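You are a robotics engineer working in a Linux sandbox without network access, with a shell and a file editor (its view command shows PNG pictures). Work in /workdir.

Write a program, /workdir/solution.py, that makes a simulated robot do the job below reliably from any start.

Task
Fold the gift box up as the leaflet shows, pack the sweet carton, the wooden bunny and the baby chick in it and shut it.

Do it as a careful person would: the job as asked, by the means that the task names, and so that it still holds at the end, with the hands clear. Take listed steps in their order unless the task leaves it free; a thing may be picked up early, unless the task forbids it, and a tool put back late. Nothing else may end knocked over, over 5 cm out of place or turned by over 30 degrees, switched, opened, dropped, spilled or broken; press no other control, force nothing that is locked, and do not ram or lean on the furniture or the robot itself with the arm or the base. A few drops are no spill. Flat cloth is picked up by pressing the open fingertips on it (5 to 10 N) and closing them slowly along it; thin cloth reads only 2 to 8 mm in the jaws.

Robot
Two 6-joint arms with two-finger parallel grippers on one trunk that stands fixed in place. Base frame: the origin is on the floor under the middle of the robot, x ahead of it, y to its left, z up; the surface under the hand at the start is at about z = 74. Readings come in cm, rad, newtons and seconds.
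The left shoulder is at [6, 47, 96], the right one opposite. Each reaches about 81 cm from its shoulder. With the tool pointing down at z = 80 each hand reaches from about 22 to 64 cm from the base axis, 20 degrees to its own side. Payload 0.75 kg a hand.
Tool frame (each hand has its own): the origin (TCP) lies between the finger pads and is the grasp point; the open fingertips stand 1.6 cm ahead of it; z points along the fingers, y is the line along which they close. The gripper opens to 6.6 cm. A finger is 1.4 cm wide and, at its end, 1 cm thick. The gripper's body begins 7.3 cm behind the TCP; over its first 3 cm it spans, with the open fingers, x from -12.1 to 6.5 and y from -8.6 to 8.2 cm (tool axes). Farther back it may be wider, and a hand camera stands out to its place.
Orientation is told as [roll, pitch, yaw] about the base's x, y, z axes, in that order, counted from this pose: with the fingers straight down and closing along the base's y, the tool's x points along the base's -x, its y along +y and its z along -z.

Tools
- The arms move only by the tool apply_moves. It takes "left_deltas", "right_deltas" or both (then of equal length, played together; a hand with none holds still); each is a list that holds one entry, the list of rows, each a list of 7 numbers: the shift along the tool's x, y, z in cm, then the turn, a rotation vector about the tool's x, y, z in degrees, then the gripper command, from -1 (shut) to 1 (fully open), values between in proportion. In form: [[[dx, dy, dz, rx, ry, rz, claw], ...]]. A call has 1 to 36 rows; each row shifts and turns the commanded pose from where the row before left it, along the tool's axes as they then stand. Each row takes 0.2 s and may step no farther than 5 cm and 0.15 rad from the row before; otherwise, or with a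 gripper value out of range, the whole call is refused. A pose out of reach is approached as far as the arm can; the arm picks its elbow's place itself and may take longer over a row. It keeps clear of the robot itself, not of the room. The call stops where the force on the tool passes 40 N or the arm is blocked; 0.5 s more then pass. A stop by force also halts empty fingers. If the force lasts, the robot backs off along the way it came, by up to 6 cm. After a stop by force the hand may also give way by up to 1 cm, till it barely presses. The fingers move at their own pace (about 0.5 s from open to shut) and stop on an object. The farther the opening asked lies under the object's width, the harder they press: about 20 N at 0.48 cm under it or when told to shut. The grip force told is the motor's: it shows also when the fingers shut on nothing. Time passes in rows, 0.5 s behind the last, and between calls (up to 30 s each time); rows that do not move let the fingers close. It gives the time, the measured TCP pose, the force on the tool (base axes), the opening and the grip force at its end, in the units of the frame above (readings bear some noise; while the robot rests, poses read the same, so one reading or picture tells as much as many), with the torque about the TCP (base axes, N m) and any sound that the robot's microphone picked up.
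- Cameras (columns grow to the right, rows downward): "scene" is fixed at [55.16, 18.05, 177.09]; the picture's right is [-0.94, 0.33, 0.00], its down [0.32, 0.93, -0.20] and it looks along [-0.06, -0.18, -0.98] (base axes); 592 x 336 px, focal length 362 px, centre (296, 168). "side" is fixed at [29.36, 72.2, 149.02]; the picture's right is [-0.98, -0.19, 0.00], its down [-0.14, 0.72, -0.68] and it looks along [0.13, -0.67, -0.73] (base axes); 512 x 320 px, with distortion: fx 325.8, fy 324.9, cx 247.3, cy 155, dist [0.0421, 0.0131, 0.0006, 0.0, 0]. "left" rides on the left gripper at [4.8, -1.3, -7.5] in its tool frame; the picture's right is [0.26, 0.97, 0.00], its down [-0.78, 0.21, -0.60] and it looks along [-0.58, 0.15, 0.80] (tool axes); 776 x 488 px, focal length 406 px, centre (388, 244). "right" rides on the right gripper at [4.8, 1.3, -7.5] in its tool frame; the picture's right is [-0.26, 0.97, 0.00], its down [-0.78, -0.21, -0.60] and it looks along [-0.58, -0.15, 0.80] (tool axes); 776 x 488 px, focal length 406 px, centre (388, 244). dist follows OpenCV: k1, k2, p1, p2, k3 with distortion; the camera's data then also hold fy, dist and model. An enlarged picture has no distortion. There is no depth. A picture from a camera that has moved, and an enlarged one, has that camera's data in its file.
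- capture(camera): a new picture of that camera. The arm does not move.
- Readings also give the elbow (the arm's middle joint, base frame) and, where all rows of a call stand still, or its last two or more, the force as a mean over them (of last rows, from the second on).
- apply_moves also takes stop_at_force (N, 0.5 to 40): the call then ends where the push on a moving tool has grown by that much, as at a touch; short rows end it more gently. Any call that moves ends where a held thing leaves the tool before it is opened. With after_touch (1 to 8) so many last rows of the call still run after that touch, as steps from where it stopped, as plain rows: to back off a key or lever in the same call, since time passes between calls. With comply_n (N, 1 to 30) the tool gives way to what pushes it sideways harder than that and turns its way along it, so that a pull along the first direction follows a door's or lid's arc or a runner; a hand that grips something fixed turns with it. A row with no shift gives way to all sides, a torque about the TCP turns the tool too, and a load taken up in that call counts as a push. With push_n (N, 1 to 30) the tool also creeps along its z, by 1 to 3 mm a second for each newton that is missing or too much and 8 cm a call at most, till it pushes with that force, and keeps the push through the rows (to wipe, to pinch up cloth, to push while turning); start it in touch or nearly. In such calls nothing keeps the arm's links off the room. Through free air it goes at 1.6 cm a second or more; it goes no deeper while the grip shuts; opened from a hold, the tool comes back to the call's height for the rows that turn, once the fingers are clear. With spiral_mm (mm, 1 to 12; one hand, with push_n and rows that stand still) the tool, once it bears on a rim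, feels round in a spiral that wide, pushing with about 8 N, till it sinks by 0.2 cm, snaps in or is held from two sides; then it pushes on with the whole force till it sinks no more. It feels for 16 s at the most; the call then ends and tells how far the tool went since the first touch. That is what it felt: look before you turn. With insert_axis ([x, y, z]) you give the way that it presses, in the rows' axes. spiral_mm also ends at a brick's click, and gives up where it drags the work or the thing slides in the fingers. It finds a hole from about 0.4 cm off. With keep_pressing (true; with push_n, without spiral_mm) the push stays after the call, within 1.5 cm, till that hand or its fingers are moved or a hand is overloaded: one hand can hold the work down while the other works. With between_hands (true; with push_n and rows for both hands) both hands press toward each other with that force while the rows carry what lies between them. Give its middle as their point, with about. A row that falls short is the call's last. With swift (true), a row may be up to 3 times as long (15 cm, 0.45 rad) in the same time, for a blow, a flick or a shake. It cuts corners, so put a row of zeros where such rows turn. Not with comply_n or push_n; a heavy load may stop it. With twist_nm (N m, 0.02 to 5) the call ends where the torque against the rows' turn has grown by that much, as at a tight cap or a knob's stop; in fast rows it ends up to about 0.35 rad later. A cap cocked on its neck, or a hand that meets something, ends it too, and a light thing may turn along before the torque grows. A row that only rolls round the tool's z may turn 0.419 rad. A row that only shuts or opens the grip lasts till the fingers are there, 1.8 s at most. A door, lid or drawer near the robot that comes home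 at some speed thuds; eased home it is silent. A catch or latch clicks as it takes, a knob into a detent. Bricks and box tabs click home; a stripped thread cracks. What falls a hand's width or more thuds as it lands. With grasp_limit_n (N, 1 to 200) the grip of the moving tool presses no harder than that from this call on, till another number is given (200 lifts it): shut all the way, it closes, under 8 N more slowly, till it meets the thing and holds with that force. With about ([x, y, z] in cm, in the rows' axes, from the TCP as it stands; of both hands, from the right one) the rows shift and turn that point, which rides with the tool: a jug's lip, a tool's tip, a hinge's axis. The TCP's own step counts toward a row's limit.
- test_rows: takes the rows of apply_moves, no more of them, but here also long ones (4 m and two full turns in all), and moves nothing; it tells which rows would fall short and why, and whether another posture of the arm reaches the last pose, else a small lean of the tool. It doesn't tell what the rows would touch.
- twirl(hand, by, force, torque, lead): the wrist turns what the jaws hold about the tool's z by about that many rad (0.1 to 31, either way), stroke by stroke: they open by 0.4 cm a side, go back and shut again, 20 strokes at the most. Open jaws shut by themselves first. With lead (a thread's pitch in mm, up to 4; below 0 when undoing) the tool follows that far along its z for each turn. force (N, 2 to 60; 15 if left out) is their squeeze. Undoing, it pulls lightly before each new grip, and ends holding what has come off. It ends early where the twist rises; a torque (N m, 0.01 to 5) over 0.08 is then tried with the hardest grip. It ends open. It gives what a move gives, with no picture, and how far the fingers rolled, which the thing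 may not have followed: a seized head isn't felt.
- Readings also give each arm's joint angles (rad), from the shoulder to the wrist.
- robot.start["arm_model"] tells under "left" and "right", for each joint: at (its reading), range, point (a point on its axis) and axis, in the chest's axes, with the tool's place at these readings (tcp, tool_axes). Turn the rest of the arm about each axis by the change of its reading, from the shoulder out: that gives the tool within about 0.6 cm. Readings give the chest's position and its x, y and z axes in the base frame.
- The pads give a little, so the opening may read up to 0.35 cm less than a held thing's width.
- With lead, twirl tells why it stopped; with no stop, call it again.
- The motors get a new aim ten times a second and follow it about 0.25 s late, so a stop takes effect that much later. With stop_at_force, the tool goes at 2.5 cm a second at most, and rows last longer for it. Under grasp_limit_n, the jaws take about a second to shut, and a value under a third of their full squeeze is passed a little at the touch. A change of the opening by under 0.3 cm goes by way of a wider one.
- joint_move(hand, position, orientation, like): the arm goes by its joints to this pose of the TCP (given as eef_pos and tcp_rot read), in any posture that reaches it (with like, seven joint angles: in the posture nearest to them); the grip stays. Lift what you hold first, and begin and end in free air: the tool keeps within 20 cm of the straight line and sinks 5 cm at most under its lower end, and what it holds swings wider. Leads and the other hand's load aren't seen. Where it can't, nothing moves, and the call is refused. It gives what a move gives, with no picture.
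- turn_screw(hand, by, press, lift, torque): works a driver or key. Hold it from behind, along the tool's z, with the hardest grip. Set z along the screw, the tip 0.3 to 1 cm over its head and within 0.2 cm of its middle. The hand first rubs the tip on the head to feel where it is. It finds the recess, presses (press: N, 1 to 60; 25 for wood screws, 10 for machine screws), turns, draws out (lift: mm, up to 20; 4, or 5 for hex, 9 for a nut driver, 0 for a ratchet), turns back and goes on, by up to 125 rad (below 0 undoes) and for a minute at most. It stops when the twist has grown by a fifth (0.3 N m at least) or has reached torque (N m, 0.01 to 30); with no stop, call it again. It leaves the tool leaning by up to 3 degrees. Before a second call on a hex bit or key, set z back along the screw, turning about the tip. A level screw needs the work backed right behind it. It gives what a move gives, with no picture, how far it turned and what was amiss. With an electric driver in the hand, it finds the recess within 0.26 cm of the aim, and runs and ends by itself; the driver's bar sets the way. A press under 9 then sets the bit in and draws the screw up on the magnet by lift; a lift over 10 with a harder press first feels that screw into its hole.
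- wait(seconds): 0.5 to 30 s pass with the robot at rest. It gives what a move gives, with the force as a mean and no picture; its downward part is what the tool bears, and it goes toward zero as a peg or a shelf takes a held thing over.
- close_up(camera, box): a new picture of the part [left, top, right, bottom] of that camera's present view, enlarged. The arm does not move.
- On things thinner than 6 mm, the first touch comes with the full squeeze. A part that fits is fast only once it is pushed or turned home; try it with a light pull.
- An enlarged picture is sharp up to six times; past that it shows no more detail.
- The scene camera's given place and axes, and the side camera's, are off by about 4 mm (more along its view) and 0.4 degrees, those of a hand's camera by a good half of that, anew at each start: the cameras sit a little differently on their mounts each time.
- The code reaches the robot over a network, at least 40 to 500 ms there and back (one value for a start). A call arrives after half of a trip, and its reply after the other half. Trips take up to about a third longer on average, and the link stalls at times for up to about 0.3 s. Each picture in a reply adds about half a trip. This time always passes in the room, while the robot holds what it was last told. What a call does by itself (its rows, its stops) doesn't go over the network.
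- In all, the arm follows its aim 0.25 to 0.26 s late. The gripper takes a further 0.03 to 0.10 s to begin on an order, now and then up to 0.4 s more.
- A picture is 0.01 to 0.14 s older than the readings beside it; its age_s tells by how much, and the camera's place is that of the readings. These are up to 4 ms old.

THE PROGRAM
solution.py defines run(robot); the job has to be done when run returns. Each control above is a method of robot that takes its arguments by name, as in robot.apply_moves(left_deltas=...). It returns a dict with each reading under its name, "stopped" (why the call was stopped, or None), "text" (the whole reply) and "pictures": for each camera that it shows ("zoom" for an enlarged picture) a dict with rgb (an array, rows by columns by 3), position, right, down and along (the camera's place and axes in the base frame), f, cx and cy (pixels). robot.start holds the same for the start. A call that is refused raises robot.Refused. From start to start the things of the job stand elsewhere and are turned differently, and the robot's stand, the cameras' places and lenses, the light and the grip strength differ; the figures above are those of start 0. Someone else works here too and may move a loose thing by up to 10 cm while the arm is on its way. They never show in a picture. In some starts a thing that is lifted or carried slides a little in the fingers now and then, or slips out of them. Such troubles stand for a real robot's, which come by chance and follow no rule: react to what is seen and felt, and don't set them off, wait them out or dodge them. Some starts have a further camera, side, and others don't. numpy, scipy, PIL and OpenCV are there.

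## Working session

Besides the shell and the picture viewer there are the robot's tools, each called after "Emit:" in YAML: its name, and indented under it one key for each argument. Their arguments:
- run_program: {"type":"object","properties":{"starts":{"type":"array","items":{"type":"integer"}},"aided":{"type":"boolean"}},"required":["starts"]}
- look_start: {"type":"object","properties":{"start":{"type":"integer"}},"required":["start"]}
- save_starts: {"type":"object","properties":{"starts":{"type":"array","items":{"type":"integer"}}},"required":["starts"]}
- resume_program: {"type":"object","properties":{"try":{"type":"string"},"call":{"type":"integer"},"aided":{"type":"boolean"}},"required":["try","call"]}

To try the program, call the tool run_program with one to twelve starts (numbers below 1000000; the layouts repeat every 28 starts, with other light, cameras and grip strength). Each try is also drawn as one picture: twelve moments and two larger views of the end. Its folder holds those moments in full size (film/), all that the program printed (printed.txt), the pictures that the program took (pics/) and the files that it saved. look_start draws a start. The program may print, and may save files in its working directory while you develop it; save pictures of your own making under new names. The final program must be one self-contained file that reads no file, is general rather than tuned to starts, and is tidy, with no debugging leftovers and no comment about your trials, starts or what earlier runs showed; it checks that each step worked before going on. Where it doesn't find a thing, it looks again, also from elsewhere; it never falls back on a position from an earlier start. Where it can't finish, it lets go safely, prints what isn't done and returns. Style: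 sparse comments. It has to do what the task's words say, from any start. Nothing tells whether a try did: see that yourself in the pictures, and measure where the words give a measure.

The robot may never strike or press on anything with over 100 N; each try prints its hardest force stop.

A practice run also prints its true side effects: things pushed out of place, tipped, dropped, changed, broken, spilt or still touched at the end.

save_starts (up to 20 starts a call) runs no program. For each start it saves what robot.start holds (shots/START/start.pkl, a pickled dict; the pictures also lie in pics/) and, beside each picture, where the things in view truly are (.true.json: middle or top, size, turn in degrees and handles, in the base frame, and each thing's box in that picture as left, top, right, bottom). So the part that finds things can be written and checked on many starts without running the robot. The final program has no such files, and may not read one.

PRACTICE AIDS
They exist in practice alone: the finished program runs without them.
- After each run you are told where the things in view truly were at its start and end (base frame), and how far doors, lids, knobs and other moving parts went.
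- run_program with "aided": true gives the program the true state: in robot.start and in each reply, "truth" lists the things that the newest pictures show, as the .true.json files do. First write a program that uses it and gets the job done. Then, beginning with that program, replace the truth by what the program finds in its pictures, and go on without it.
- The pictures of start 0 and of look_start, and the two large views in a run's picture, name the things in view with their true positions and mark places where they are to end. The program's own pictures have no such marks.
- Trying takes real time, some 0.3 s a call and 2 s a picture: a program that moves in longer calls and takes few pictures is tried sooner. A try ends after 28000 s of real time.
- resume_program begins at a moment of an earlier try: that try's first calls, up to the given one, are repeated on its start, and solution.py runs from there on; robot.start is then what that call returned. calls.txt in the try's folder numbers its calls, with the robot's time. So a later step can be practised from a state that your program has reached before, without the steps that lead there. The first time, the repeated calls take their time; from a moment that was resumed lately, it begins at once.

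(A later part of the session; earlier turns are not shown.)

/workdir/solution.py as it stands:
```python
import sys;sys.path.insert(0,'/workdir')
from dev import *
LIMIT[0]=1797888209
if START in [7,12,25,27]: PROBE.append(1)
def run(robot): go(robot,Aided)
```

```bash
cd /workdir; awk '/roll the right side/{f=1} f' runs/067_start47/verbose.txt | head -45 | cut -c1-200;  awk '/roll the right side/{f=1} f' runs/067_start50/verbose.txt | head -24 | cut -c1-200
```

```text
310 693s cpu43 25m roll the right side in:
   chose right 0.4 [ -0.5  14.   24.1 180. ] []
   314 r -0.3 -11.0 7.23 e 0.3 -0.3 0.0 f -2 -6 1 g3.0 RFE90 RBE90 RO90 
   315 r -0.3 -10.5 6.82 e 0.3 0.3 0.3 f 0 -6 13 g3.0 RT16 RI73 
   317 r -0.3 -10.5 6.89 e 0.3 0.3 0.4 f -1 -2 4 g3.0 RI66 
   318 r -0.2 -9.5 6.83 e 0.4 -0.1 0.5 f -3 -8 4 g2.9 RFE92 RT24 RI68 
   319 r -0.2 -8.2 5.57 e 0.4 0.2 0.4 f -2 -6 2 g2.6 RFE90 RI99 
   320 r -0.3 -8.2 4.41 e 0.3 0.2 0.2 f 1 -1 2 g2.2 RO88 RT22 RI122 
   321 r -0.3 -8.5 3.72 e 0.3 0.2 0.1 f 2 8 1 g1.5 RO90 RT25 RI136 
   322 r -0.5 -9.0 3.73 e 0.1 -0.1 -0.2 f 3 8 -2 g0.6 RT51 RI128 
   323 r -0.6 -8.9 2.13 e -0.0 -0.1 -0.6 f -1 -0 6 g0.7 RT54 RI126 
   324 r -2.4 -8.8 7.69 e 0.0 0.0 -0.0 f 2 7 -1 g2.5 Ba84 RFE88 RBE88 RO59 RT26 RI78 
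   326 r travel RO52 RI76
 -> Ba84 RO52 RT26 RI76

330 741s cpu47 27m roll the right side in:
   chose right 0.6 [ -0.4  14.7  24.3 180. ] []
   334 r -0.3 -9.7 6.60 e 0.1 0.1 0.0 f -3 -5 1 g3.0 RO65 RI80 
   335 r -0.3 -10.6 6.46 e 0.1 0.2 -0.0 f 2 -2 8 g3.0 RBE84 RO55 RT28 RI87 
   337 r -0.3 -10.6 6.52 e 0.0 0.2 0.0 f 0 -2 2 g3.0  
   338 r -0.3 -9.2 6.42 e 0.1 0.2 0.5 f -4 -7 4 g3.1 Ba86 RBE107 RO68 RT31 RI83 
   339 r -0.3 -7.7 6.74 e 0.1 0.8 1.7 f -4 -6 11 g2.6 Ba87 RBE114 RO82 RT44 RI68 
   340 r -0.3 -7.2 6.71 e 0.1 1.3 2.5 f -2 1 16 g2.2 Ba90 RBE123 RO89 RT56 RI54 
   341 r -0.3 -7.3 6.56 e 0.1 1.5 2.9 f 0 5 16 g1.5 RFE90 RBE125 RO90 RT71 RI38 
   342 r -0.2 -8.0 6.48 e 0.2 0.9 2.6 f -1 0 9 g0.0 RFE95 RBE123 RT75 RI32 
   343 r -0.2 -7.9 6.26 e 0.2 0.9 3.5 f -8 -11 33 g0.0 RFE110 RT100 RI-2 
   344 r -2.1 -8.8 7.67 e 0.1 0.0 -0.0 f 2 5 -1 g2.5 Ba86 RFE88 RBE88 RO60 RT58 RI44 
   346 r travel RO52 RI41
 -> Ba86 RT58 RI41

350 787s cpu50 29m roll the right side in:
   chose right 0.4 [ -0.5  16.5  24.4 180. ] []
   353 r travel RT51
   354 r -0.4 -9.6 6.44 e 0.1 0.0 0.1 f -2 -5 0 g3.0 RO77 RT58 RI45 
   355 r -0.4 -10.6 6.32 e 0.1 0.2 -0.2 f 2 -2 8 g3.0 RO66 RT61 RI52 
   357 r -0.5 -10.6 6.36 e 0.0 0.3 -0.1 f 0 0 2 g3.0  
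   358 r -0.4 -9.5 6.46 e 0.1 -0.1 0.1 f -3 -7 1 g3.0  
   359 r -0.4 -7.9 6.45 e 0.1 0.5 1.3 f -3 -5 9 g2.6 Ba88 RBE111 RO81 RT87 RI18 
   360 r -0.4 -7.6 6.39 e 0.1 0.8 2.2 f -3 -4 17 g2.2 RBE118 RO85 RT97 RI3 
   361 r -0.4 -7.5 6.36 e 0.1 1.3 2.7 f -1 4 16 g1.4 Ba91 RFE90 RBE125 RO90 
   362 r -0.3 -8.1 6.36 e 0.2 0.7 2.4 f -3 -3 10 g0.0 RFE98 RT94 RI6 
   363 r -0.3 -8.0 6.30 e 0.2 0.8 3.6 f -9 -12 32 g0.1 RFE110 RT100 RI-2 
   364 r -2.4 -9.0 7.64 e -0.0 -0.1 -0.1 f 2 5 -1 g2.5 Ba86 RFE88 RBE88 RO58 RT62 RI42 
   366 r travel RO52 RI39
 -> RT62 RI39
357 798s cpu44 27m roll the right side in:
   chose right 1.2 [  0.  15.  22. 180.] []
   361 r 0.2 -10.8 7.25 e 0.2 -0.2 0.1 f -2 -5 1 g3.0 RFE90 RO90 
   362 r 0.2 -10.4 6.74 e 0.2 0.4 0.3 f 2 -2 9 g3.0 RT15 RI74 
   364 r 0.2 -10.5 6.82 e 0.2 0.3 0.4 f -2 -4 3 g3.0  
   365 r 0.4 -9.7 6.80 e 0.4 -0.3 0.5 f -4 -7 5 g3.0 RT17 
   366 r 0.5 -8.5 5.69 e 0.5 -0.1 0.5 f -3 -5 3 g2.6 RI106 
   367 r 0.1 -8.3 4.56 e 0.1 0.2 0.3 f -0 2 3 g2.2 RO88 RI126 
   368 r 0.0 -8.4 3.84 e 0.0 0.3 0.2 f 2 4 3 g1.5 RO90 RT20 RI138 
   369 r -0.2 -8.8 3.84 e -0.2 0.0 -0.1 f 4 7 -4 g0.8 RT42 RI131 box(41.7 9.3 7) 
   370 r -0.2 -8.9 3.84 e -0.2 -0.1 -0.5 f 1 5 -6 g0.6 RT52 RI127 
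   371 r -0.0 -8.9 2.79 e -0.0 -0.1 0.1 f -0 0 9 g0.6 RT54 
   372 r -1.7 -8.9 7.85 e 0.0 -0.1 0.1 f 3 5 -1 g2.5 RFE87 RBE89 RO54 RT27 RI78 
 -> RBE89 RO54 RT27 RI76

378 845s cpu45 30m roll the right side in:
   chose right 1.3 [  0.  15.  22. 180.] []
   381 r travel RO51
   382 r 0.0 -9.8 6.63 e 0.0 0.0 0.1 f -2 -4 0 g3.0 RO62 RI80 
   383 r -0.0 -10.5 6.35 e -0.0 0.3 -0.1 f 1 -2 7 g3.0 RO54 RT29 RI87 
   385 r -0.1 -10.4 6.36 e -0.1 0.4 -0.1 f 0 -1 1 g3.0 RBE90 
   386 r 0.1 -9.4 6.33 e 0.1 -0.1 0.5 f -3 -7 5 g3.0 RFE106 RBE112 RO61 
   387 r 0.4 -8.6 6.23 e 0.4 -0.1 1.2 f -6 -9 11 g2.6 RFE119 RBE130 RO65 RT32 RI83 
   388 r 0.7 -8.3 6.28 e 0.7 0.1 2.1 f -5 -6 17 g2.3 RFE114 RBE133 RT42 RI72 box(41.9 9.6 8) 
```

```bash
cd /workdir; ls old runs/058_start5 | head -60; ls runs | grep -E "^05[5-9]|^06[0-6]" | tr '\n' ' '; grep -n "" runs/058_start5/log.txt | tail -60 | cut -c1-200
```

```text
old:
cal1.py
cal2.py
cal3.py
cal4.py
col.py
dev.py
fake.py
fr.py
fr2.py
fr3.py
geo.py
m_box.py
m_cal.py
m_core.py
m_motion.py
m_plan.py
m_room.py
m_task.py
m_task_066.py
m_vision.py
old_task1.py
s1.py
s2.py
sol_a.py
sol_b.py
sol_side.py
srch.py
t1.py
trk.py
tune.py
why.py

runs/058_start5:
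calls.pkl
calls.txt
ck_323.pkl
film.png
log.txt
look_0286.pkl
look_0311.pkl
look_0323.pkl
moves.pkl
printed.txt
solution.py
055_start17 055_start3 055_start5 056_start5 057_start5 058_start5 059_start5 060_start5 061_start5 062_start5 063_start0 063_start10 063_start15 063_start2 063_start21 063_start22 064_start0 064_start10 064_start2 064_start21 064_start22 064_start5 065_start21 066_start0 066_start15 066_start18 066_start19 066_start2 066_start21 066_start22 066_start5 1:
2:286 start Fr90 Ba84 Li4 LFE87 LBE82 LO40 LT37 LI10 RBE90 RO90 RT88 RI91 box(42.0 8.8 74.1 -8 t0)     chose left [ 0.4 16.3 25.6] room 0.8 score -0.4
3:
4:288 stop 0.5 9.7 6.92 e 0.1 0.2 -0.0 f -2 3 2 LFE90 LBE90 LO90 LT51 LI12     g 2.98
5:290 110 0.7 8.9 6.13 e 0.3 0.1 0.2 f -2 3 4 LT85 LI17     g 2.98
6:292 135 0.7 8.2 5.41 e 0.2 -0.2 0.4 f -1 4 4 LT92 LI29     g 2.63
7:294 155 0.5 8.0 4.39 e 0.1 -0.4 0.2 f -2 2 3 LT94 LI49     g 2.2
8:296 170 0.5 8.4 3.76 e 0.0 -0.4 0.1 f -2 2 2 LT89 LI74     g 1.5
9:299 pinch 0.4 8.6 3.80 e -0.0 -0.2 -0.1 f 3 -4 -5 LT77 LI95     g 0.93
10:301 pinch 0.3 8.8 3.92 e -0.1 -0.0 -0.4 f 3 -3 -8 LT71 LI109     g 0.59
11:303 slide 0.3 8.8 2.50 e -0.1 0.0 -0.2 f 2 -2 6 LT90 LI91  heard: click, click   g 0.73
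12:305 off -1.6 8.8 7.50 e -0.1 -0.0 -0.2 f 2 -3 -2      g 2.51
13:311 look      chose left [  0. -33.   4.   0.] room 1.6 score 0.0
14:
15:314 press -0.1 9.0 6.57 e -0.1 0.2 -0.2 f 4 -2 23   
16:315 off -0.1 9.0 9.71 e -0.0 0.2 -0.0 f 0 0 -2   
17:323 end   
```

```bash
cd /workdir; cat m_plan.py m_room.py m_cal.py
```

```text
from m_cal import *

# ---------------------------------------------------------------- choosing stances


def polar(angle):
    return np.cos(np.radians(angle)), np.sin(np.radians(angle))


def bear(R, n, gap=0.0):
    """How far the fingertips reach from their middle in that direction."""
    return 0.7 * abs(R[:, 0] @ n) + (1.0 + gap / 2) * abs(R[:, 1] @ n)


class Options:
    """A family of ways to do something: plan(*numbers) for numbers around the seeds."""

    def __init__(self, plan, seeds, spread):
        self.plan, self.seeds, self.spread = plan, np.array(seeds, float), np.array(spread, float)


class Hold(Options):
    """Ways to hold the box while the other hand works: by a pinch or a touch, and with a force downward."""

    def __init__(self, kind, plan, seeds, spread, force, pinch=False):
        super().__init__(plan, seeds, spread)
        self.kind, self.force, self.pinch = kind, force, pinch


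class Step(Options):
    """Ways for a hand to do a piece of work: act(*numbers) does it and gives the creases that it has worked on, with their likely folds."""

    def __init__(self, h, plan, seeds, spread, act, hold=None):
        super().__init__(plan, seeds, spread)
        self.h, self.act, self.hold = h, act, hold


class Planner(Eyes):
    attempt = 1

    def at(self, h, x, y, z):
        """A place by the box, with y toward that hand's side and z from the table."""
        return self.box.point([x, SIDE[h] * y, z - CARD / 2])

    def along(self, h, x, y, z):
        return self.box.vector([x, SIDE[h] * y, z])

    def stance(self, h, ahead, out, camera):
        """Tool axes that lean toward the lid and to the hand's own side, its camera turned inward from the lid; degrees."""
        z = -unit(self.along(h, np.tan(np.radians(ahead)), np.tan(np.radians(out)), 1))
        c, s = polar(camera)
        return tool_axes(z, cross(self.along(h, c, -s, 0), z))

    def rooms(self, h, stages, held, clouds):
        """The room that the hand has at each stage, and the other hand where it holds the box meanwhile.

        A stage is a waypoint, the box as it then stands and the panels that the fingers may touch."""
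        def cloud(box, touched):
            key = (box.state.tobytes(), touched)
            if key not in clouds:
                clouds[key] = np.r_[self.things, box_cloud(box, touched)]
            return clouds[key]

        arm, other = self.arms[h], self.arms[OTHER[h]]
        rest = (*other.goal, other.grip)
        if held:
            rest, borne = held[0][:3], held[1]
            q, miss, bent = other.posture(*rest[:2])
            yield min(ease(other, q, miss), leeway(other, *held[0][:4]))
        beside, before = arm_cloud(other, *rest), None
        for stage in stages:
            if stage is None:
                before = None
                continue
            point, box, touched = stage
            q, miss, elbow = arm.posture(*point[:2])
            yield ease(arm, q, miss) if before is None or np.abs(q - before).max() < 2.5 else -2
            yield clearance(arm, *point[:3], np.r_[cloud(box, touched), beside], elbow)
            before = q
            if held:
                yield clearance(other, *rest, cloud(box, borne), bent)

    def choose(self, work, hold=None, tries=250):
        """The room that the best numbers found for a step and for the other hand's hold leave, and these numbers."""
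        h, n, clouds, rng = work.h, len(work.spread), {}, np.random.default_rng(self.attempt)
        seeds = [np.r_[a, b] for a in work.seeds for b in (hold.seeds if hold else [[]])]
        spread = np.r_[work.spread, hold.spread if hold else []]

        def worth(option, floor=-np.inf):
            total = 0.0
            for room in self.rooms(h, work.plan(*option[:n]), hold and hold.plan(*option[n:]), clouds):
                total -= max(1.2 - room, 0) ** 2
                if total < floor:
                    break
            return total

        best = (-np.inf,)
        for score, k in sorted(((worth(seed), k) for k, seed in enumerate(seeds)), reverse=True)[:3]:
            step = np.zeros(len(spread))
            for i in range(tries):
                if score + 0.03 * step @ step > -0.15:
                    break
                trial = step + rng.normal(size=len(step)) * (rng.random(len(step)) < 3 / len(step)) * (0.8, 0.25)[i % 2]
                cost = 0.03 * trial @ trial
                if (value := worth(seeds[k] + trial * spread, score + cost) - cost) > score:
                    step, score = trial, value
            if score > best[0]:
                best = (score, seeds[k] + step * spread)
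            if best[0] > -1:
                break
        option = best[1]
        room = min(self.rooms(h, work.plan(*option[:n]), hold and hold.plan(*option[n:]), clouds))
        return room, option[:n], option[n:]
from m_box import *

# ---------------------------------------------------------------- clearance
PLATFORM_EDGE, PLATFORM_TOP = 17.0, 83.0


def gap_of(grip):
    return 3.3 * (grip + 1)


def grip_of(gap):
    return gap / 3.3 - 1


@cache
def hand_blocks(grip, loaded=False):
    """The gripper's half y > 0 as blocks in the frame of its fingertips: middles and half sizes. The first four are a finger."""
    g = gap_of(grip) / 2
    spans = [(-w, w, g, g + t, near, far) for w, t, near, far in [(0.7, 1.0, 0, 2.5), (1.5, 1.6, 2.5, 4.5), (2.6, 2.5, 4.5, 7), (3.0, 2.5, 7, 9)]]
    spans += [(-3, 3, -8.6, 8.6, 8.9, 12), (3, 6.5, -3, 3, 8.5, 11.5), (-12.3, -3, -2.8, 2.8, 10.5, 16), (-3.2, 3.2, -3.5, 3.5, 12, 24)]
    spans += [(-3.3, 3.3, -g, g, -0.5, 1.5)] * loaded
    spans = np.array(spans, np.float32).reshape(-1, 3, 2) * np.float32([[1], [1], [-1]])
    return spans.mean(2), np.abs(spans[:, :, 1] - spans[:, :, 0]) / 2


@cache
def hand_points(grip):
    points = []
    for middle, half in zip(*hand_blocks(grip)):
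        grid = np.stack(np.meshgrid(*[np.linspace(-1, 1, 2 + int(h)) for h in half]), -1).reshape(-1, 3)
        points.append(middle + grid[np.abs(grid).max(1) == 1] * half)
    points = np.concatenate(points)
    points = points[points[:, 1] >= 0]
    return np.r_[points, points * [1, -1, 1]]


def panel_points():
    x, y = (a.ravel() for a in np.meshgrid(np.arange(-10.5, 28, 1.5), np.arange(-21, 22, 1.5)))
    label = label_at(x, y)
    return np.r_[label[label >= 0], EDGE_PANEL[::2]], np.r_[np.c_[x, y, 0 * x][label >= 0], EDGE_AT[::2]]


SPOT_PANEL, SPOT_AT = panel_points()


def box_cloud(box, touched=()):
    """Points on the card, each with the first block of the hand that has to keep off it."""
    first = np.where(np.isin(SPOT_PANEL, [INDEX[name] for name in touched]), 3, 0)
    return np.c_[np.einsum("nij,nj->ni", box.R[SPOT_PANEL], SPOT_AT) + box.t[SPOT_PANEL], first].astype(np.float32)


def arm_cloud(arm, p, R, grip):
    elbow, wrist = arm.posture(p, R)[2], p - arm.hand * R[:, 2]
    ring = 3.2 * np.array([(np.cos(a), np.sin(a), 0) for a in np.arange(8) * np.pi / 4]) @ tool_axes(wrist - elbow, Z + 0.01 * X).T
    points = np.r_[hand_points(grip) @ R.T + p, (np.linspace(elbow, wrist, 12)[:, None] + ring).reshape(-1, 3)]
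    return np.c_[points, np.zeros(len(points))].astype(np.float32)


def off_platform(p, R, grip):
    out = hand_points(grip) @ R.T + p - [PLATFORM_EDGE, 0, PLATFORM_TOP]
    return np.maximum(out[:, 0], out[:, 2]).min()


def leeway(arm, p, R, grip, force=(0, 0, 0)):
    """How readily the robot takes the command for this pose, which it keeps off its platform by its own readings; on the scale of a clearance."""
    q = arm.posture(p, R)[0] - arm.offset
    return 2 * off_platform(*arm.fk(q - (arm.slack(q, force)[1] if np.any(force) else 0)), grip) - 0.4


def clearance(arm, p, R, grip, cloud, elbow, loaded=False):
    """How near the hand and the forearm come to these points and the platform, and the hand behind its tips to the table."""
    middle, half = hand_blocks(grip, loaded)
    local = np.float32(R.T) @ cloud[:, :3].T - np.float32(R.T @ p)[:, None]
    x, y, z = local
    close = x * x + y * y + (z + 11) ** 2 < 280
    d = np.abs(np.array([x[close], np.abs(y[close]), z[close]]) - middle[:, :, None]) - half[:, :, None]
    d = np.sqrt((np.maximum(d, 0) ** 2).sum(1)) + np.minimum(d.max(1), 0)
    near = d[np.arange(len(d))[:, None] >= cloud[close, 3]].min(initial=5.0)
    low = p + (middle * [1, 0, 1]) @ R.T - (half + middle * Y) @ np.abs(R.T)
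    near = min(near, low[1:, 2].min() - TABLE)
    if (np.maximum(low[:, 0] - PLATFORM_EDGE, low[:, 2] - PLATFORM_TOP) < 2.5).any():
        near = min(near, off_platform(p, R, grip), leeway(arm, p, R, grip))
    link = np.float32(R.T @ (elbow - p) + arm.hand * Z)
    z = z + np.float32(arm.hand)
    t = np.clip((x * link[0] + y * link[1] + z * link[2]) / (link @ link), 0, 1)
    return float(min(near, np.sqrt(((x - t * link[0]) ** 2 + (y - t * link[1]) ** 2 + (z - t * link[2]) ** 2).min(initial=1e4)) - 4.0))
from m_motion import *

# ---------------------------------------------------------------- calibration
VIEWPOINTS = [(45, -10, 0, 33), (10, -15, 25, 33), (45, 10, 15, 30), (85, 5, -10, 33), (110, -15, -25, 33), (60, -25, -25, 30), (30, -20, -15, 36), (0, 5, 30, 30)]
VIEWPOINTS += [(yaw, lean, roll, 35) for lean in (10, 0, 20) for yaw in (60, 30, 90, 5, 115) for roll in (0, 25, -25, 45, -45)]


def pose_error(a, b):
    return np.r_[a[0] - b[0], cv2.Rodrigues(a[1] @ b[1].T)[0].ravel()]


def adjust(arms, scene, box, sightings):
    """Fits the joints' offsets, the cameras' mounts and the blank's place to camera poses seen in the blank's frame.

    A sighting is (camera, joint readings, pose, covariance). Gives the scene camera's pose and the blank."""
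    noise = np.diag([0.03] * 3 + [0.001] * 3) ** 2
    whiten = [np.linalg.inv(np.linalg.cholesky(s[3] + noise)) for s in sightings]
    spread = np.r_[np.tile([0.02, 0.02, 0.03, 0.06, 0.06, 0.06], 2), np.tile([0.15] * 3 + [0.004] * 3, 2), [0.5] * 3, [0.007] * 3, 5, 5, 10]

    def parts(x):
        x = x * spread
        mounts = {h: shifted(arms[h].told_mount, d) for h, d in zip(HANDS, x[12:24].reshape(2, 6))}
        return dict(zip(HANDS, x[:12].reshape(2, 6))), mounts, shifted(scene, x[24:30]), box.state[:3] + x[30:]

    def residuals(x):
        offsets, mounts, fixed, (bx, by, yaw) = parts(x)
        back, out = turn(Z, box.state[2] - yaw), []
        for (name, q, seen, _), W in zip(sightings, whiten):
            p, R = fixed
            if name in arms:
                p, R = arms[name].fk(q + offsets[name])
                p, R = p + R @ mounts[name][0], R @ mounts[name][1]
            out.append(W @ pose_error((back @ (p - [bx, by, 0]) + [*box.state[:2], 0], back @ R), seen))
        return np.r_[np.concatenate(out), x]

    fit = least_squares(residuals, np.zeros(len(spread)))
    offsets, mounts, fixed, place = parts(least_squares(residuals, fit.x, loss="soft_l1", f_scale=2.0).x)
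    for h, arm in arms.items():
        arm.offset, arm.mount = offsets[h], mounts[h]
    return fixed, flat_box(*place)


class Eyes(Motion):
    def __init__(self, robot):
        super().__init__(robot)
        self.lens = View(robot.start["pictures"]["scene"])
        self.scene = self.lens.p, self.lens.R
        self.free, self.room, self.gifts = None, self.things, {}
        self.parked = {}

    def picture(self, h):
        return View(self.call("capture", camera=h)["pictures"][h], self.arms[h].camera())

    def zoom(self, points):
        """An enlarged picture of the scene camera that holds these points."""
        size, uv = self.lens.size, self.lens.project(points, self.scene)
        lo, hi = uv.min(0) - 6, uv.max(0) + 6
        span = size * np.clip(((hi - lo) / size).max(), 1 / 6, 1)
        lo = np.clip((lo + hi - span) / 2, 0, size - span)
        return View(self.call("close_up", camera="scene", box=[int(round(v)) for v in (*lo, *(lo + span))])["pictures"]["zoom"], self.scene)

    def overview(self):
        return self.zoom([(x, y, TABLE) for x in (16, 74) for y in (-48, 46)])

    def travel(self, h, *pose, **args):
        self.parked.pop(h, None)
        super().travel(h, *pose, **args)

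    def rest(self, h):
        """Takes a hand out of the way and out of the scene camera's view of the table."""
        if self.parked.get(h) != "rest":
            self.travel(h, np.array([24, SIDE[h] * 54, 100.0]), turn(Z, -SIDE[h] * 20) @ DOWN)
            self.parked[h] = "rest"

    def watch(self, h):
        """Takes a hand aside, with its camera on the box."""
        if self.parked.get(h) != "watch":
            arm, middle = self.arms[h], np.array([*self.box.state[:2], TABLE + 4])
            eye = middle + [-5, SIDE[h] * 30, 24]
            along = unit(middle + 2 * X - eye)
            right = unit(cross(along, Z))
            R = turn(right, -7) @ np.array([right, cross(along, right), along]).T @ arm.mount[1].T
            self.travel(h, eye - R @ arm.mount[0], R, 1)
            self.parked[h] = "watch"

    def viewpoint(self, h, yaw, lean, roll, distance):
        """A pose from which the hand's camera looks at the blank's middle."""
        arm, s = self.arms[h], SIDE[h]
        R = turn(Z, -s * yaw) @ turn(Y, -lean) @ turn(X, -s * roll) @ DOWN
        aim = R @ arm.mount[1] @ unit([0, -0.15, 1])
        p = self.box.point([5, 0, 0]) - distance * aim - R @ arm.mount[0]
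        return p + Z * max(0, TABLE + 12 - p[2]), R

    def sightings(self, h):
        arm, tried, found = self.arms[h], [], []
        for spec in VIEWPOINTS:
            p, R = self.viewpoint(h, *spec)
            q, miss, elbow = arm.posture(p, R)
            new = all(np.linalg.norm(q - other) > 0.45 for other in tried)
            if len(found) < 8 and len(tried) < 12 and new and ease(arm, q, miss) > 0 and clearance(arm, p, R, 1, self.things, elbow) > 3:
                tried.append(q)
                self.travel(h, p, R, 1)
                if seen := locate_camera(self.picture(h), self.box, 100):
                    found.append((h, arm.q.copy(), *seen))
        self.rest(h)
        return found

    def calibrate(self):
        """Finds the blank and learns from it where the hands and cameras truly are."""
        for h in HANDS:
            self.rest(h)
        for _ in range(4):
            view = self.overview()
            self.free, self.room = survey(view)
            self.things = self.room
            self.box, share = find_blank(view)
            if share < 0.6:
                continue
            before = locate_camera(self.zoom(self.box.point(EDGE_AT)), self.box, 20)
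            found = [self.sightings(h) for h in HANDS]
            after = locate_camera(self.zoom(self.box.point(EDGE_AT)), self.box, 20)
            if before and after and min(map(len, found)) > 2 and np.linalg.norm(before[0][0] - after[0][0]) < 1.5:
                self.scene, self.box = adjust(self.arms, self.scene, self.box, [("scene", None, *before), ("scene", None, *after), *found[0], *found[1]])
                self.free, self.room = survey(self.overview())
                self.find_gifts()
                return
        raise Failed("the flat box is not to be seen")

    def inside(self, gift):
        x, y, _ = self.box.local(gift.foot)
        return abs(x) < WIDE and abs(y) < LONG

    def level(self, p):
        """The height of what a thing at p stands on, or None off the table."""
        i, j = np.round((p[:2] - [TABLE_X[0, 0], TABLE_Y[0, 0]]) / CELL).astype(int)
        if (np.abs(self.box.local(p)[:2]) < [WIDE, LONG]).all():
            return TABLE + CARD
        if np.hypot(*(self.room[self.room[:, 3] > 0, :2] - p[:2]).T).min(initial=9) < 1.2:
            return TABLE + 0.4
        return TABLE if 0 <= i < len(self.free) and 0 <= j < len(self.free[0]) and self.free[i, j] > 0 else None

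    def around(self, p, reach):
        return self.zoom([p + [x, y, 0] for x in (-reach, reach) for y in (-reach, reach)])

    def note(self, gifts, but=None):
        self.gifts.update(gifts)
        self.things = np.concatenate([self.room] + [gift.cloud() for name, gift in self.gifts.items() if name != but and not self.inside(gift)])

    def find_gifts(self, names=GIFTS):
        """Looks for gifts where they were, on the tray and then all over the table. Gives the ones that it has found."""
        tray = self.room[self.room[:, 3] > 0, :3]
        areas = [(self.gifts[name].foot, 7) for name in names if name in self.gifts] + [(tray.mean(0), 12)] * bool(len(tray))
        areas += [(self.box.point([0, 0, 0]), 10)] + [(np.array([x, y, TABLE]), 14) for y in (-32, -7, 18) for x in (30, 54)]
        found = {}
        for area in areas:
            view = self.around(*area)
            found |= {name: gift for name in names if name not in found and (gift := find_gift(view, name, self.level))}
            if len(found) == len(names):
                break
        self.note(found)
        return found

    def aim(self, h, gift):
        """How far beside its reckoned place the hand's camera sees a gift that it is about to grip."""
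        seen = find_gift(self.picture(h), gift.name, self.level)
        turned = seen and gift.name != "chick" and abs((seen.heading - gift.heading + 90) % 180 - 90) > 12
        if not seen or turned or np.linalg.norm(seen.foot - gift.foot) > 1.8:
            self.note({gift.name: seen or gift})
            raise Failed(f"the {gift.name} has moved")
        return seen.foot - gift.foot

    def views(self):
        corners = self.box.edges(np.arange(len(EDGE_AT)), np.zeros(len(EDGE_AT)))
        return [self.zoom(np.r_[corners + [3, 3, 0], corners - [3, 3, 0], corners + 3 * Z])] + [self.picture(h) for h in HANDS if self.parked.get(h) == "watch"]
```

```bash
cd /workdir; cat runs/058_start5/solution.py | head -70; cat runs/057_start5/log.txt | cut -c1-170 | tail -40; cat runs/056_start5/log.txt | cut -c1-170 | tail -40
```

```text
import sys; sys.path.insert(0,'/workdir')
from m_task import *
@wrap
def run(robot,H):
    M=H['M']=restore(robot,'057_start5/ck_281.pkl',Folder)
    M.look();M.st('start')
    for h in HANDS[:1]:
        for i in range(2):
            M.roll_side(h);M.look(**{h+'_inner':90,h+'_top':90,h+'_outer':90});M.st('look')
            if M.over(h)>170: break
        else: return
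        M.click_side(h)
        M.unhold(OTHER[h]);M.park('left');M.park('right');M.look();M.st('end');ckpt(M)

252 start LFE86 LBE82 box(41.6 8.9 74.1 -7 t0)     chose left [ -0.1   0.    2.2  34.6 -90. ] room 1.3 score -0.0

254 hold -5.0 -2.1 3.88 e 0.3 0.1 0.2 f -0 1 8 Fr91 Ba84 Li4 RFE90 RBE90 RO90 RT88 RI91 box(42.0 8.9 74.2 -8 t1)  
260 down 0.5 23.8 0.24 e 0.1 -0.1 0.2 f -2 1 9   
261 met 0.4 22.5 0.23 e -0.0 -0.0 -0.0 f -2 6 7   
262 caught 0.3 22.3 0.23 e -0.1 -0.2 -0.0 f -2 5 4   
264 62 0.1 18.9 4.74 e -0.4 -0.2 -0.2 f -0 1 -2 LO9 LT26 LI22  
266 off 0.2 24.6 2.43 e -0.3 0.0 -0.1 f 0 -0 1 LT11 LI8  
271 look      chose left [-0.3  2.  20.8] room 1.1 score -0.1

275 up -0.3 6.6 7.14 e -0.1 -0.1 0.0 f -2 3 2 LFE89 LBE88 LO84 LT68 LI21  
276 off -0.5 15.5 6.45 e -0.2 -0.0 -0.2 f -1 -0 1 LFE87 LBE82 LO40 LT37 LI10  
281 look      chose left [ 0.4 16.3 25.6] room 0.8 score -0.4

283 stop 0.5 9.7 6.93 e 0.1 0.2 -0.0 f -2 4 2 LFE90 LBE90 LO90 LT52 LI12     g 2.97
285 110 0.7 8.8 6.13 e 0.3 0.0 0.2 f -2 2 3 LT84 LI16     g 2.97
287 135 0.7 8.1 5.38 e 0.2 -0.3 0.3 f -2 3 4 LT92 LI30     g 2.58
289 155 0.5 8.0 4.42 e 0.0 -0.4 0.3 f -3 1 3 LT94 LI48     g 2.21
291 170 0.5 8.4 3.81 e 0.1 -0.3 0.2 f -2 2 1 LT90 LI73     g 1.48
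293 pinch 0.5 8.4 3.73 e 0.0 -0.4 0.1 f -2 0 8 LI75     g 1.25
295 slide 0.5 8.4 3.00 e -0.0 -0.4 0.1 f 3 -4 10 LT94 LI73     g 1.42
297 off -1.7 8.9 7.48 e -0.2 0.1 -0.2 f 2 -2 -2 LFE88 LBE85 LO64 LT59 LI43     g 2.52
303 look      chose left [ 0.4 15.4 24.4] room 0.8 score -0.6

305 stop 1.0 9.6 6.25 e 0.7 0.6 0.7 f -8 8 16 LFE91 LO68 LT68 LI41  LFE89   g 3.08
307 135 1.0 7.6 6.48 e 0.5 -0.8 1.4 f -6 4 16 LBE90 LO90 LT56     g 2.35
309 155 0.5 8.1 4.31 e 0.0 -0.3 0.2 f -2 1 2 LO88 LT83 LI68     g 1.98
311 170 0.5 8.3 3.83 e -0.0 -0.4 0.2 f -2 0 2 LT94 LI70     g 1.5
313 pinch 0.5 8.3 3.80 e -0.0 -0.5 0.2 f -1 -2 6 LT92 LI75     g 1.23
315 slide 0.4 8.3 3.01 e -0.1 -0.5 0.1 f 3 -4 11      g 1.39
317 off -1.5 8.9 7.57 e -0.1 0.1 -0.1 f 2 -3 -3 LBE85 LO62 LT58 LI44     g 2.52
323 look   

217 start Fr91 Ba85 Li5 LFE86 LBE82 RFE93 RT5 RI13 box(41.6 8.9 74.1 -6 t0)     chose right [ 0.8  0.  31.   0. ] room 1.2 score -0.0

219 entry 0.9 -20.1 2.33 e 0.1 -0.3 0.1 f -1 -2 -2 RBE91 RT14 RI27  RO86 RT62 RI58  
221 (90, 150) 0.9 -8.2 3.62 e 0.1 -0.0 0.3 f -2 -4 2 RO88 RT80 RI65    
223 (90, 172) 0.9 -8.7 3.60 e 0.1 0.0 0.2 f -1 -3 2 RFE90 RT88 RI79  
225 pinch 0.8 -9.1 3.68 e -0.0 -0.3 0.1 f 3 5 -4 RT72 RI108     g 0.58
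227 slide 0.5 -9.1 2.07 e -0.4 -0.2 -0.6 f 3 0 7 RT87 RI94     g 0.67
229 off -1.5 -9.0 7.43 e -0.0 -0.2 -0.0 f 2 6 -2      g 2.48
235 look      chose right [  0. -33.   4.   0.] room 1.7 score 0.0

238 press 0.0 -9.1 6.73 e 0.0 -0.2 -0.0 f 2 0 28 RT89 RI91  heard: click, click
239 off 0.2 -9.0 9.84 e 0.2 -0.2 0.1 f 1 0 -2   
247 end      chose left [ -0.1   0.    2.2  34.6 -90. ] room 1.3 score -0.0

249 hold -5.0 -2.1 3.85 e 0.3 0.1 0.1 f -0 -1 12 box(42.0 8.8 74.1 -8 t0)  
252 down 0.4 23.7 0.24 e -0.0 -0.1 0.2 f -4 3 9   
253 met 0.4 22.1 0.24 e -0.0 -0.4 0.0 f 0 6 1   
254 caught 0.4 22.1 0.23 e 0.0 0.0 -0.0 f -2 7 2   
256 62 0.4 18.9 5.09 e 0.0 0.1 0.1 f -1 4 1 LT18 LI44  
258 off 0.2 24.5 2.45 e -0.2 -0.1 -0.1 f -0 -1 2 LT5 LI23  
263 look      chose left [-0.1  0.8 22.1  0. ] room 0.4 score -1.6

265 entry 0.1 19.0 2.89 e 0.1 0.1 0.1 f 0 1 -3 LO4 LT11 LI34  LFE90 LBE90 LO90 LT18 LI101  
267 (90, 150) -0.1 7.9 3.45 e -0.0 -0.3 0.2 f -2 2 2 LI129    
269 (90, 172) -0.2 8.4 3.42 e -0.2 -0.4 0.0 f -1 1 -0 LT30 LI133  
271 pinch -0.2 8.8 3.38 e -0.1 -0.0 -0.2 f 3 -4 -7 LT52 LI127     g 0.58
273 slide -0.5 8.8 2.22 e -0.4 0.0 -0.5 f 2 -3 4 LT54 LI125     g 0.68
275 off -1.8 8.8 7.66 e -0.1 -0.0 -0.1 f 2 -2 -2 LBE84 LO60 LT28 LI76     g 2.48
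281 look      chose left [ 0.2  0.2 23.2  0. ] room 0.5 score -1.1

283 entry -0.0 13.2 6.46 e -0.3 0.1 -0.2 f -0 -0 1 LFE88 LBE82 LO51 LI73  LBE128 LO77 LT30 LI84  
285 (90, 150) 1.4 7.5 5.61 e 1.1 -0.8 2.3 f -9 12 23 LO81 LT-2 LI114 box(42.5 8.5 74.1 -9 t0)    
287 (90, 172) 1.6 7.5 5.70 e 1.2 -1.4 2.3 f -5 6 19 LI112  
289 pinch 1.7 8.0 5.94 e 1.3 -1.0 2.3 f 3 -1 10 LBE121 LO78 LT8 LI105     g 3.91
291 slide 1.7 7.9 5.87 e 1.3 -1.1 3.2 f -8 7 34 LBE124     g 3.87
293 off -1.6 8.8 7.68 e -0.1 -0.0 -0.1 f 3 -3 -2 LBE89 LO66 LT10 LI89     g 2.5
299 look   
```

```bash
cd /workdir; for s in 15 21 33; do awk '/lift the front wall/{f=1} f' runs/067_start$s/verbose.txt | cut -c1-230 | head -22; done; head -30 runs/067_start27/verbose.txt | tail -12 | cut -c1-300
```

```text
127 329s cpu30 11m lift the front wall:
   chose left 0.7 [4.1 1.1 1. ] [  1.5   4.3 -17.6  37.8 179.7]
   132 r 1.3 -4.2 0.58 e -0.2 0.0 -0.4 f 2 5 14 g0.0  
 -> 
   chose left 0.9 [4.7 0.2 1. ] []
   141 l -13.4 4.1 0.12 e 0.0 0.2 0.1 f -2 4 12 g0.0  
   142 l -13.3 4.2 0.16 e -1.0 0.2 0.0 f -14 7 14 g0.0  
   143 l -12.1 4.2 0.19 e 0.2 0.2 0.1 f -5 3 3 g0.0  
   144 l -12.1 4.2 0.19 e 0.0 0.2 0.1 f -8 5 5 g0.0  
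   145 l -11.5 4.2 2.14 e 0.2 0.3 -0.1 f -4 2 -3 g0.0 Fr22 box(40.1 15.0 -18) 
 [SHORT 147 ["left hand out of reach, approached as far as the arm can: row 2 (row 2: the arm would meet the robot's body; short by 0.6 cm and 0.0 rad)"] ]   147 l -12.8 4.1 1.68 e 0.0 0.0 0.0 f 3 -2 -2 g0.0 Fr7 
 FAILED the left hand fell short [SHORT 148 ["left hand out of reach, approached as far as the arm can: row 1 (row 1: the arm would meet the robot's body; short by 0.8 cm and 0.0 rad)"] ]
END the left hand fell short
148 369s cpu33
195 448s cpu49 16m lift the front wall:
   chose left 0.3 [ 3.5  5.8 -1. ] [  1.1   4.9 -18.3  41.6 189.3]
   197 r travel RO3 RT2 RI2
   200 r 1.1 -4.8 0.71 e -0.0 0.1 -0.3 f 4 6 14 g0.0  
 -> RO3 RT3 RI2
   chose left 0.4 [ 3.6  5.5 -1. ] []
   208 l -13.1 2.8 0.24 e 0.3 -0.1 0.1 f -0 1 2 g0.0  
   209 l -12.3 3.2 0.18 e 0.1 0.3 -0.1 f -6 2 4 g0.0  
   210 l -12.3 3.2 0.18 e -0.0 0.3 -0.1 f -7 3 1 g0.0  
   211 l -11.1 3.0 2.59 e 0.6 0.1 0.3 f -1 1 -3 g0.0  
 [SHORT 213 ["left hand out of reach, approached as far as the arm can: row 2 (row 2: the arm would meet the robot's body; short by 0.8 cm and 0.0 rad)"] ]   213 l -12.1 2.8 2.36 e 0.0 0.0 0.0 f 4 0 12 g0.0  
 FAILED the left hand fell short [SHORT 214 ["left hand out of reach, approached as far as the arm can: row 1 (row 1: the arm would meet the robot's body; short by 1.5 cm and 0.017 rad)"] ]
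END the left hand fell short
214 484s cpu53
105 235s cpu29 8m lift the front wall:
   chose left 0.8 [ 3.5 12.5  1. ] [  2.3   3.3 -21.7  26.6 181.9]
   110 r 2.4 -3.3 0.44 e 0.1 -0.0 -0.4 f 1 4 16 g0.0  
 -> 
   chose left 0.8 [ 3.5 12.5  1. ] []
   120 l -13.3 2.6 0.28 e 0.1 -0.2 0.1 f 0 -1 1 g0.0  
   121 l -12.1 3.2 0.26 e 0.2 0.4 -0.0 f -6 4 4 g0.0  
   122 l -12.1 3.2 0.27 e 0.0 0.4 -0.0 f -6 6 5 g0.0  
   123 l -11.6 3.2 2.22 e 0.0 0.4 -0.1 f -3 2 -4 g0.0 Fr22 
 [SHORT 125 ["left hand out of reach, approached as far as the arm can: row 2 (row 2: the arm would meet the robot's body; short by 1.0 cm and 0.0 rad)"] ]   125 l -12.5 2.7 2.09 e 0.0 0.0 0.0 f 2 -2 -1 g0.0 Fr7 
 FAILED the left hand fell short [SHORT 126 ["left hand out of reach, approached as far as the arm can: row 1 (row 1: the arm would meet the robot's body; short by 1.0 cm and 0.0 rad)"] ]
END the left hand fell short
126 264s cpu31
   5 l travel box(24.3 15.5 9)

41 78s cpu22 14m lift the back wall:
   chose left 1.0 [7.9] [ -0.2   7.9 114.2  34.1]
 [SHORT 42 ["left hand out of reach, approached as far as the arm can: row 18 (row 18: the arm would meet the robot's body; short by 0.6 cm and 0.122 rad)"] ] FAILED the left hand fell short [SHORT 43 ["left hand out of reach, approached as far as the arm can: row 1 (row 1: the arm would meet the ro
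END the left hand fell short
43 89s cpu24
```

```bash
cd /workdir; awk '/lift the back wall/{f=1} f' runs/067_start30/verbose.txt | cut -c1-200 | head -70; awk '/fold the left back ear/{f=1} f' runs/067_start50/verbose.txt | cut -c1-200 | head -12
```

```text
41 87s cpu26 3m lift the back wall:
   chose left 0.4 [34.8] [ 2.5  0.7 10.9 26.8]
   42 l travel box(27.7 2.5 -25) carton(24.6 -20.6 1.4 -39 t0) bunny(19.8 -27.3 1.2 -129 t0) chick(14.4 -33.3 2.0 -39 t0)
   46 r 2.4 -0.7 0.50 e -0.0 0.0 -0.0 f 3 -2 20 g6.6  
 -> box(27.7 2.5 -25)
   chose left 0.5 [37.5] []
   55 l 23.6 9.8 0.47 e 0.0 -0.1 -0.0 f -4 2 6 g0.0  
   56 l 23.5 8.6 0.45 e -0.1 -0.3 -0.0 f -2 5 4 g0.0  
   57 l 23.5 8.5 0.43 e -0.1 -0.0 -0.0 f -3 8 2 g0.0  
   58 l 19.1 8.5 12.89 e 0.1 0.2 0.6 f 4 -3 -2 g0.0  
   60 l 22.4 13.9 8.92 e 0.6 2.1 0.6 f 6 -4 -2 g0.0  
 -> 

65 140s cpu30 5m lift the back wall:
   chose left 0.3 [34.9] []
   71 l 24.0 11.6 0.42 e 0.4 1.7 -0.1 f -3 4 3 g0.0  
   72 l 23.5 8.6 0.47 e -0.1 -0.2 0.1 f -0 2 0 g0.0 box(27.7 2.5 -27) 
   73 l 23.5 8.3 0.59 e -0.1 -0.3 0.2 f -3 4 2 g0.0  
   74 l 18.9 7.8 12.68 e -0.1 -0.5 0.4 f 5 -4 -2 g0.0  
   76 l 22.3 13.5 8.59 e 0.6 1.8 0.3 f 5 -4 -2 g0.0  
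 -> box(27.7 2.5 -28)

81 173s cpu31 6m lift the back wall:
   chose left 0.2 [34.8] []
   87 l 23.8 11.2 0.43 e 0.2 1.3 -0.0 f -3 4 4 g0.0  
   88 l 23.8 9.6 0.43 e 0.2 0.8 -0.0 f -3 7 4 g0.0  
   89 l 23.6 8.7 0.44 e -0.1 -0.1 0.0 f -1 4 1 g0.0  
   90 l 23.6 8.6 0.43 e 0.0 -0.1 -0.0 f -3 6 2 g0.0 box(27.7 2.5 -29) 
   91 l 19.0 8.1 12.60 e -0.1 -0.4 0.3 f 4 -3 -3 g0.0  
   93 l 22.1 13.1 8.48 e 0.3 1.3 0.1 f 4 -4 -3 g0.0  
 -> 

98 207s cpu32 8m lift the back wall:
   chose left 0.1 [35.] []
   99 r 3.0 1.0 5.06 e 0.6 1.6 3.3 f 0 3 -2 g6.6  
   chose left 0.2 [36.8] [ 2.   0.3 26.2 27.1]
   chose right 1.3 [14.] [-1.  5. 70. 47.]
   104 l -0.8 5.4 0.63 e 0.2 0.4 -0.1 f -0 1 18 g6.6  
 -> 
   chose right 1.8 [14.] []
   114 r 24.2 -8.6 2.53 e 0.5 1.3 2.3 f -0 -1 0 g0.0  
   115 r 23.8 -7.0 5.42 e 0.1 1.9 2.9 f 0 -0 -2 g0.0  
   116 r 23.8 -6.4 5.52 e 0.1 1.9 3.0 f -3 -4 1 g0.0  
   117 r 19.3 -6.9 17.53 e 0.2 0.9 3.1 f 0 -0 -2 g0.0  
   119 r 22.4 -10.6 10.77 e 0.6 1.1 2.6 f 3 2 -1 g0.0  
 -> 

124 259s cpu36 10m lift the back wall:
   chose right 1.8 [14.] []
   130 r 24.3 -8.5 2.61 e 0.5 1.5 2.4 f 0 0 1 g0.0  
   131 r 23.6 -7.3 5.20 e -0.1 1.5 2.6 f 0 -0 -3 g0.0  
   132 r 23.7 -6.6 5.36 e -0.0 1.6 2.7 f -3 -4 1 g0.0  
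   133 r 19.1 -7.2 17.32 e -0.0 0.7 2.8 f 0 0 -2 g0.0  
   135 r 22.2 -11.0 10.43 e 0.3 0.6 2.3 f 3 2 -2 g0.0  
 -> 

140 291s cpu36 11m lift the back wall:
   chose right 1.8 [14.] []
   146 r 24.0 -8.8 2.22 e 0.3 1.1 2.0 f -1 0 1 g0.0  
   147 r 23.6 -7.9 4.40 e -0.1 1.0 2.2 f -0 -0 -2 g0.0  
   148 r 23.6 -7.2 4.47 e -0.1 1.1 2.3 f -3 -4 0 g0.0  
   149 r 19.0 -7.7 16.61 e -0.1 0.2 2.5 f -0 -1 -3 g0.0  
   151 r 22.0 -11.3 10.05 e 0.2 0.4 1.9 f 3 3 -2 g0.0  
 -> 

156 323s cpu37 12m lift the back wall:
   chose right 1.8 [14.] []
   162 r 24.0 -9.1 1.86 e 0.3 0.8 1.6 f -0 -1 1 g0.0  
   163 r 23.4 -7.9 3.72 e -0.3 0.9 1.9 f -0 -0 -2 g0.0  
   164 r 23.5 -7.4 3.84 e -0.3 0.8 2.0 f -3 -4 0 g0.0  
197 431s cpu31 16m fold the left back ear:
   chose left 0.8 [  6.3  44.1  82.7 -34.6  59.5  61.8] [  1.3  33.  -90. ]
   202 r -5.3 -1.6 2.80 e -0.0 -0.3 -0.9 f 0 1 1 g0.0 Fr53 box(46.7 11.8 0 z76.8 t30) 
 -> Fr53 box(46.7 11.8 0 z76.8 t30)
   chose left 1.0 [  6.3  44.1  82.7 -34.6  59.5  61.8] []
   208 l travel box(46.6 11.8 0 z77.0 t33)
   209 l 2.8 6.1 3.31 e -0.0 0.1 -0.0 f 2 1 2 g0.0 Fr62 Ba64 LBE-3 box(41.6 6.3 12) 
   211 l 2.6 11.3 3.41 e 0.1 0.0 0.0 f -4 0 2 g0.0 LBE-1 box(41.7 5.9 14) 
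 -> Fr62 Ba63 box(41.7 5.9 14)

216 472s cpu33 17m fold the front:
   217 r -4.9 1.8 7.95 e -0.1 0.1 0.1 f 3 5 -1 g3.0 box(40.1 6.0 16) 
```

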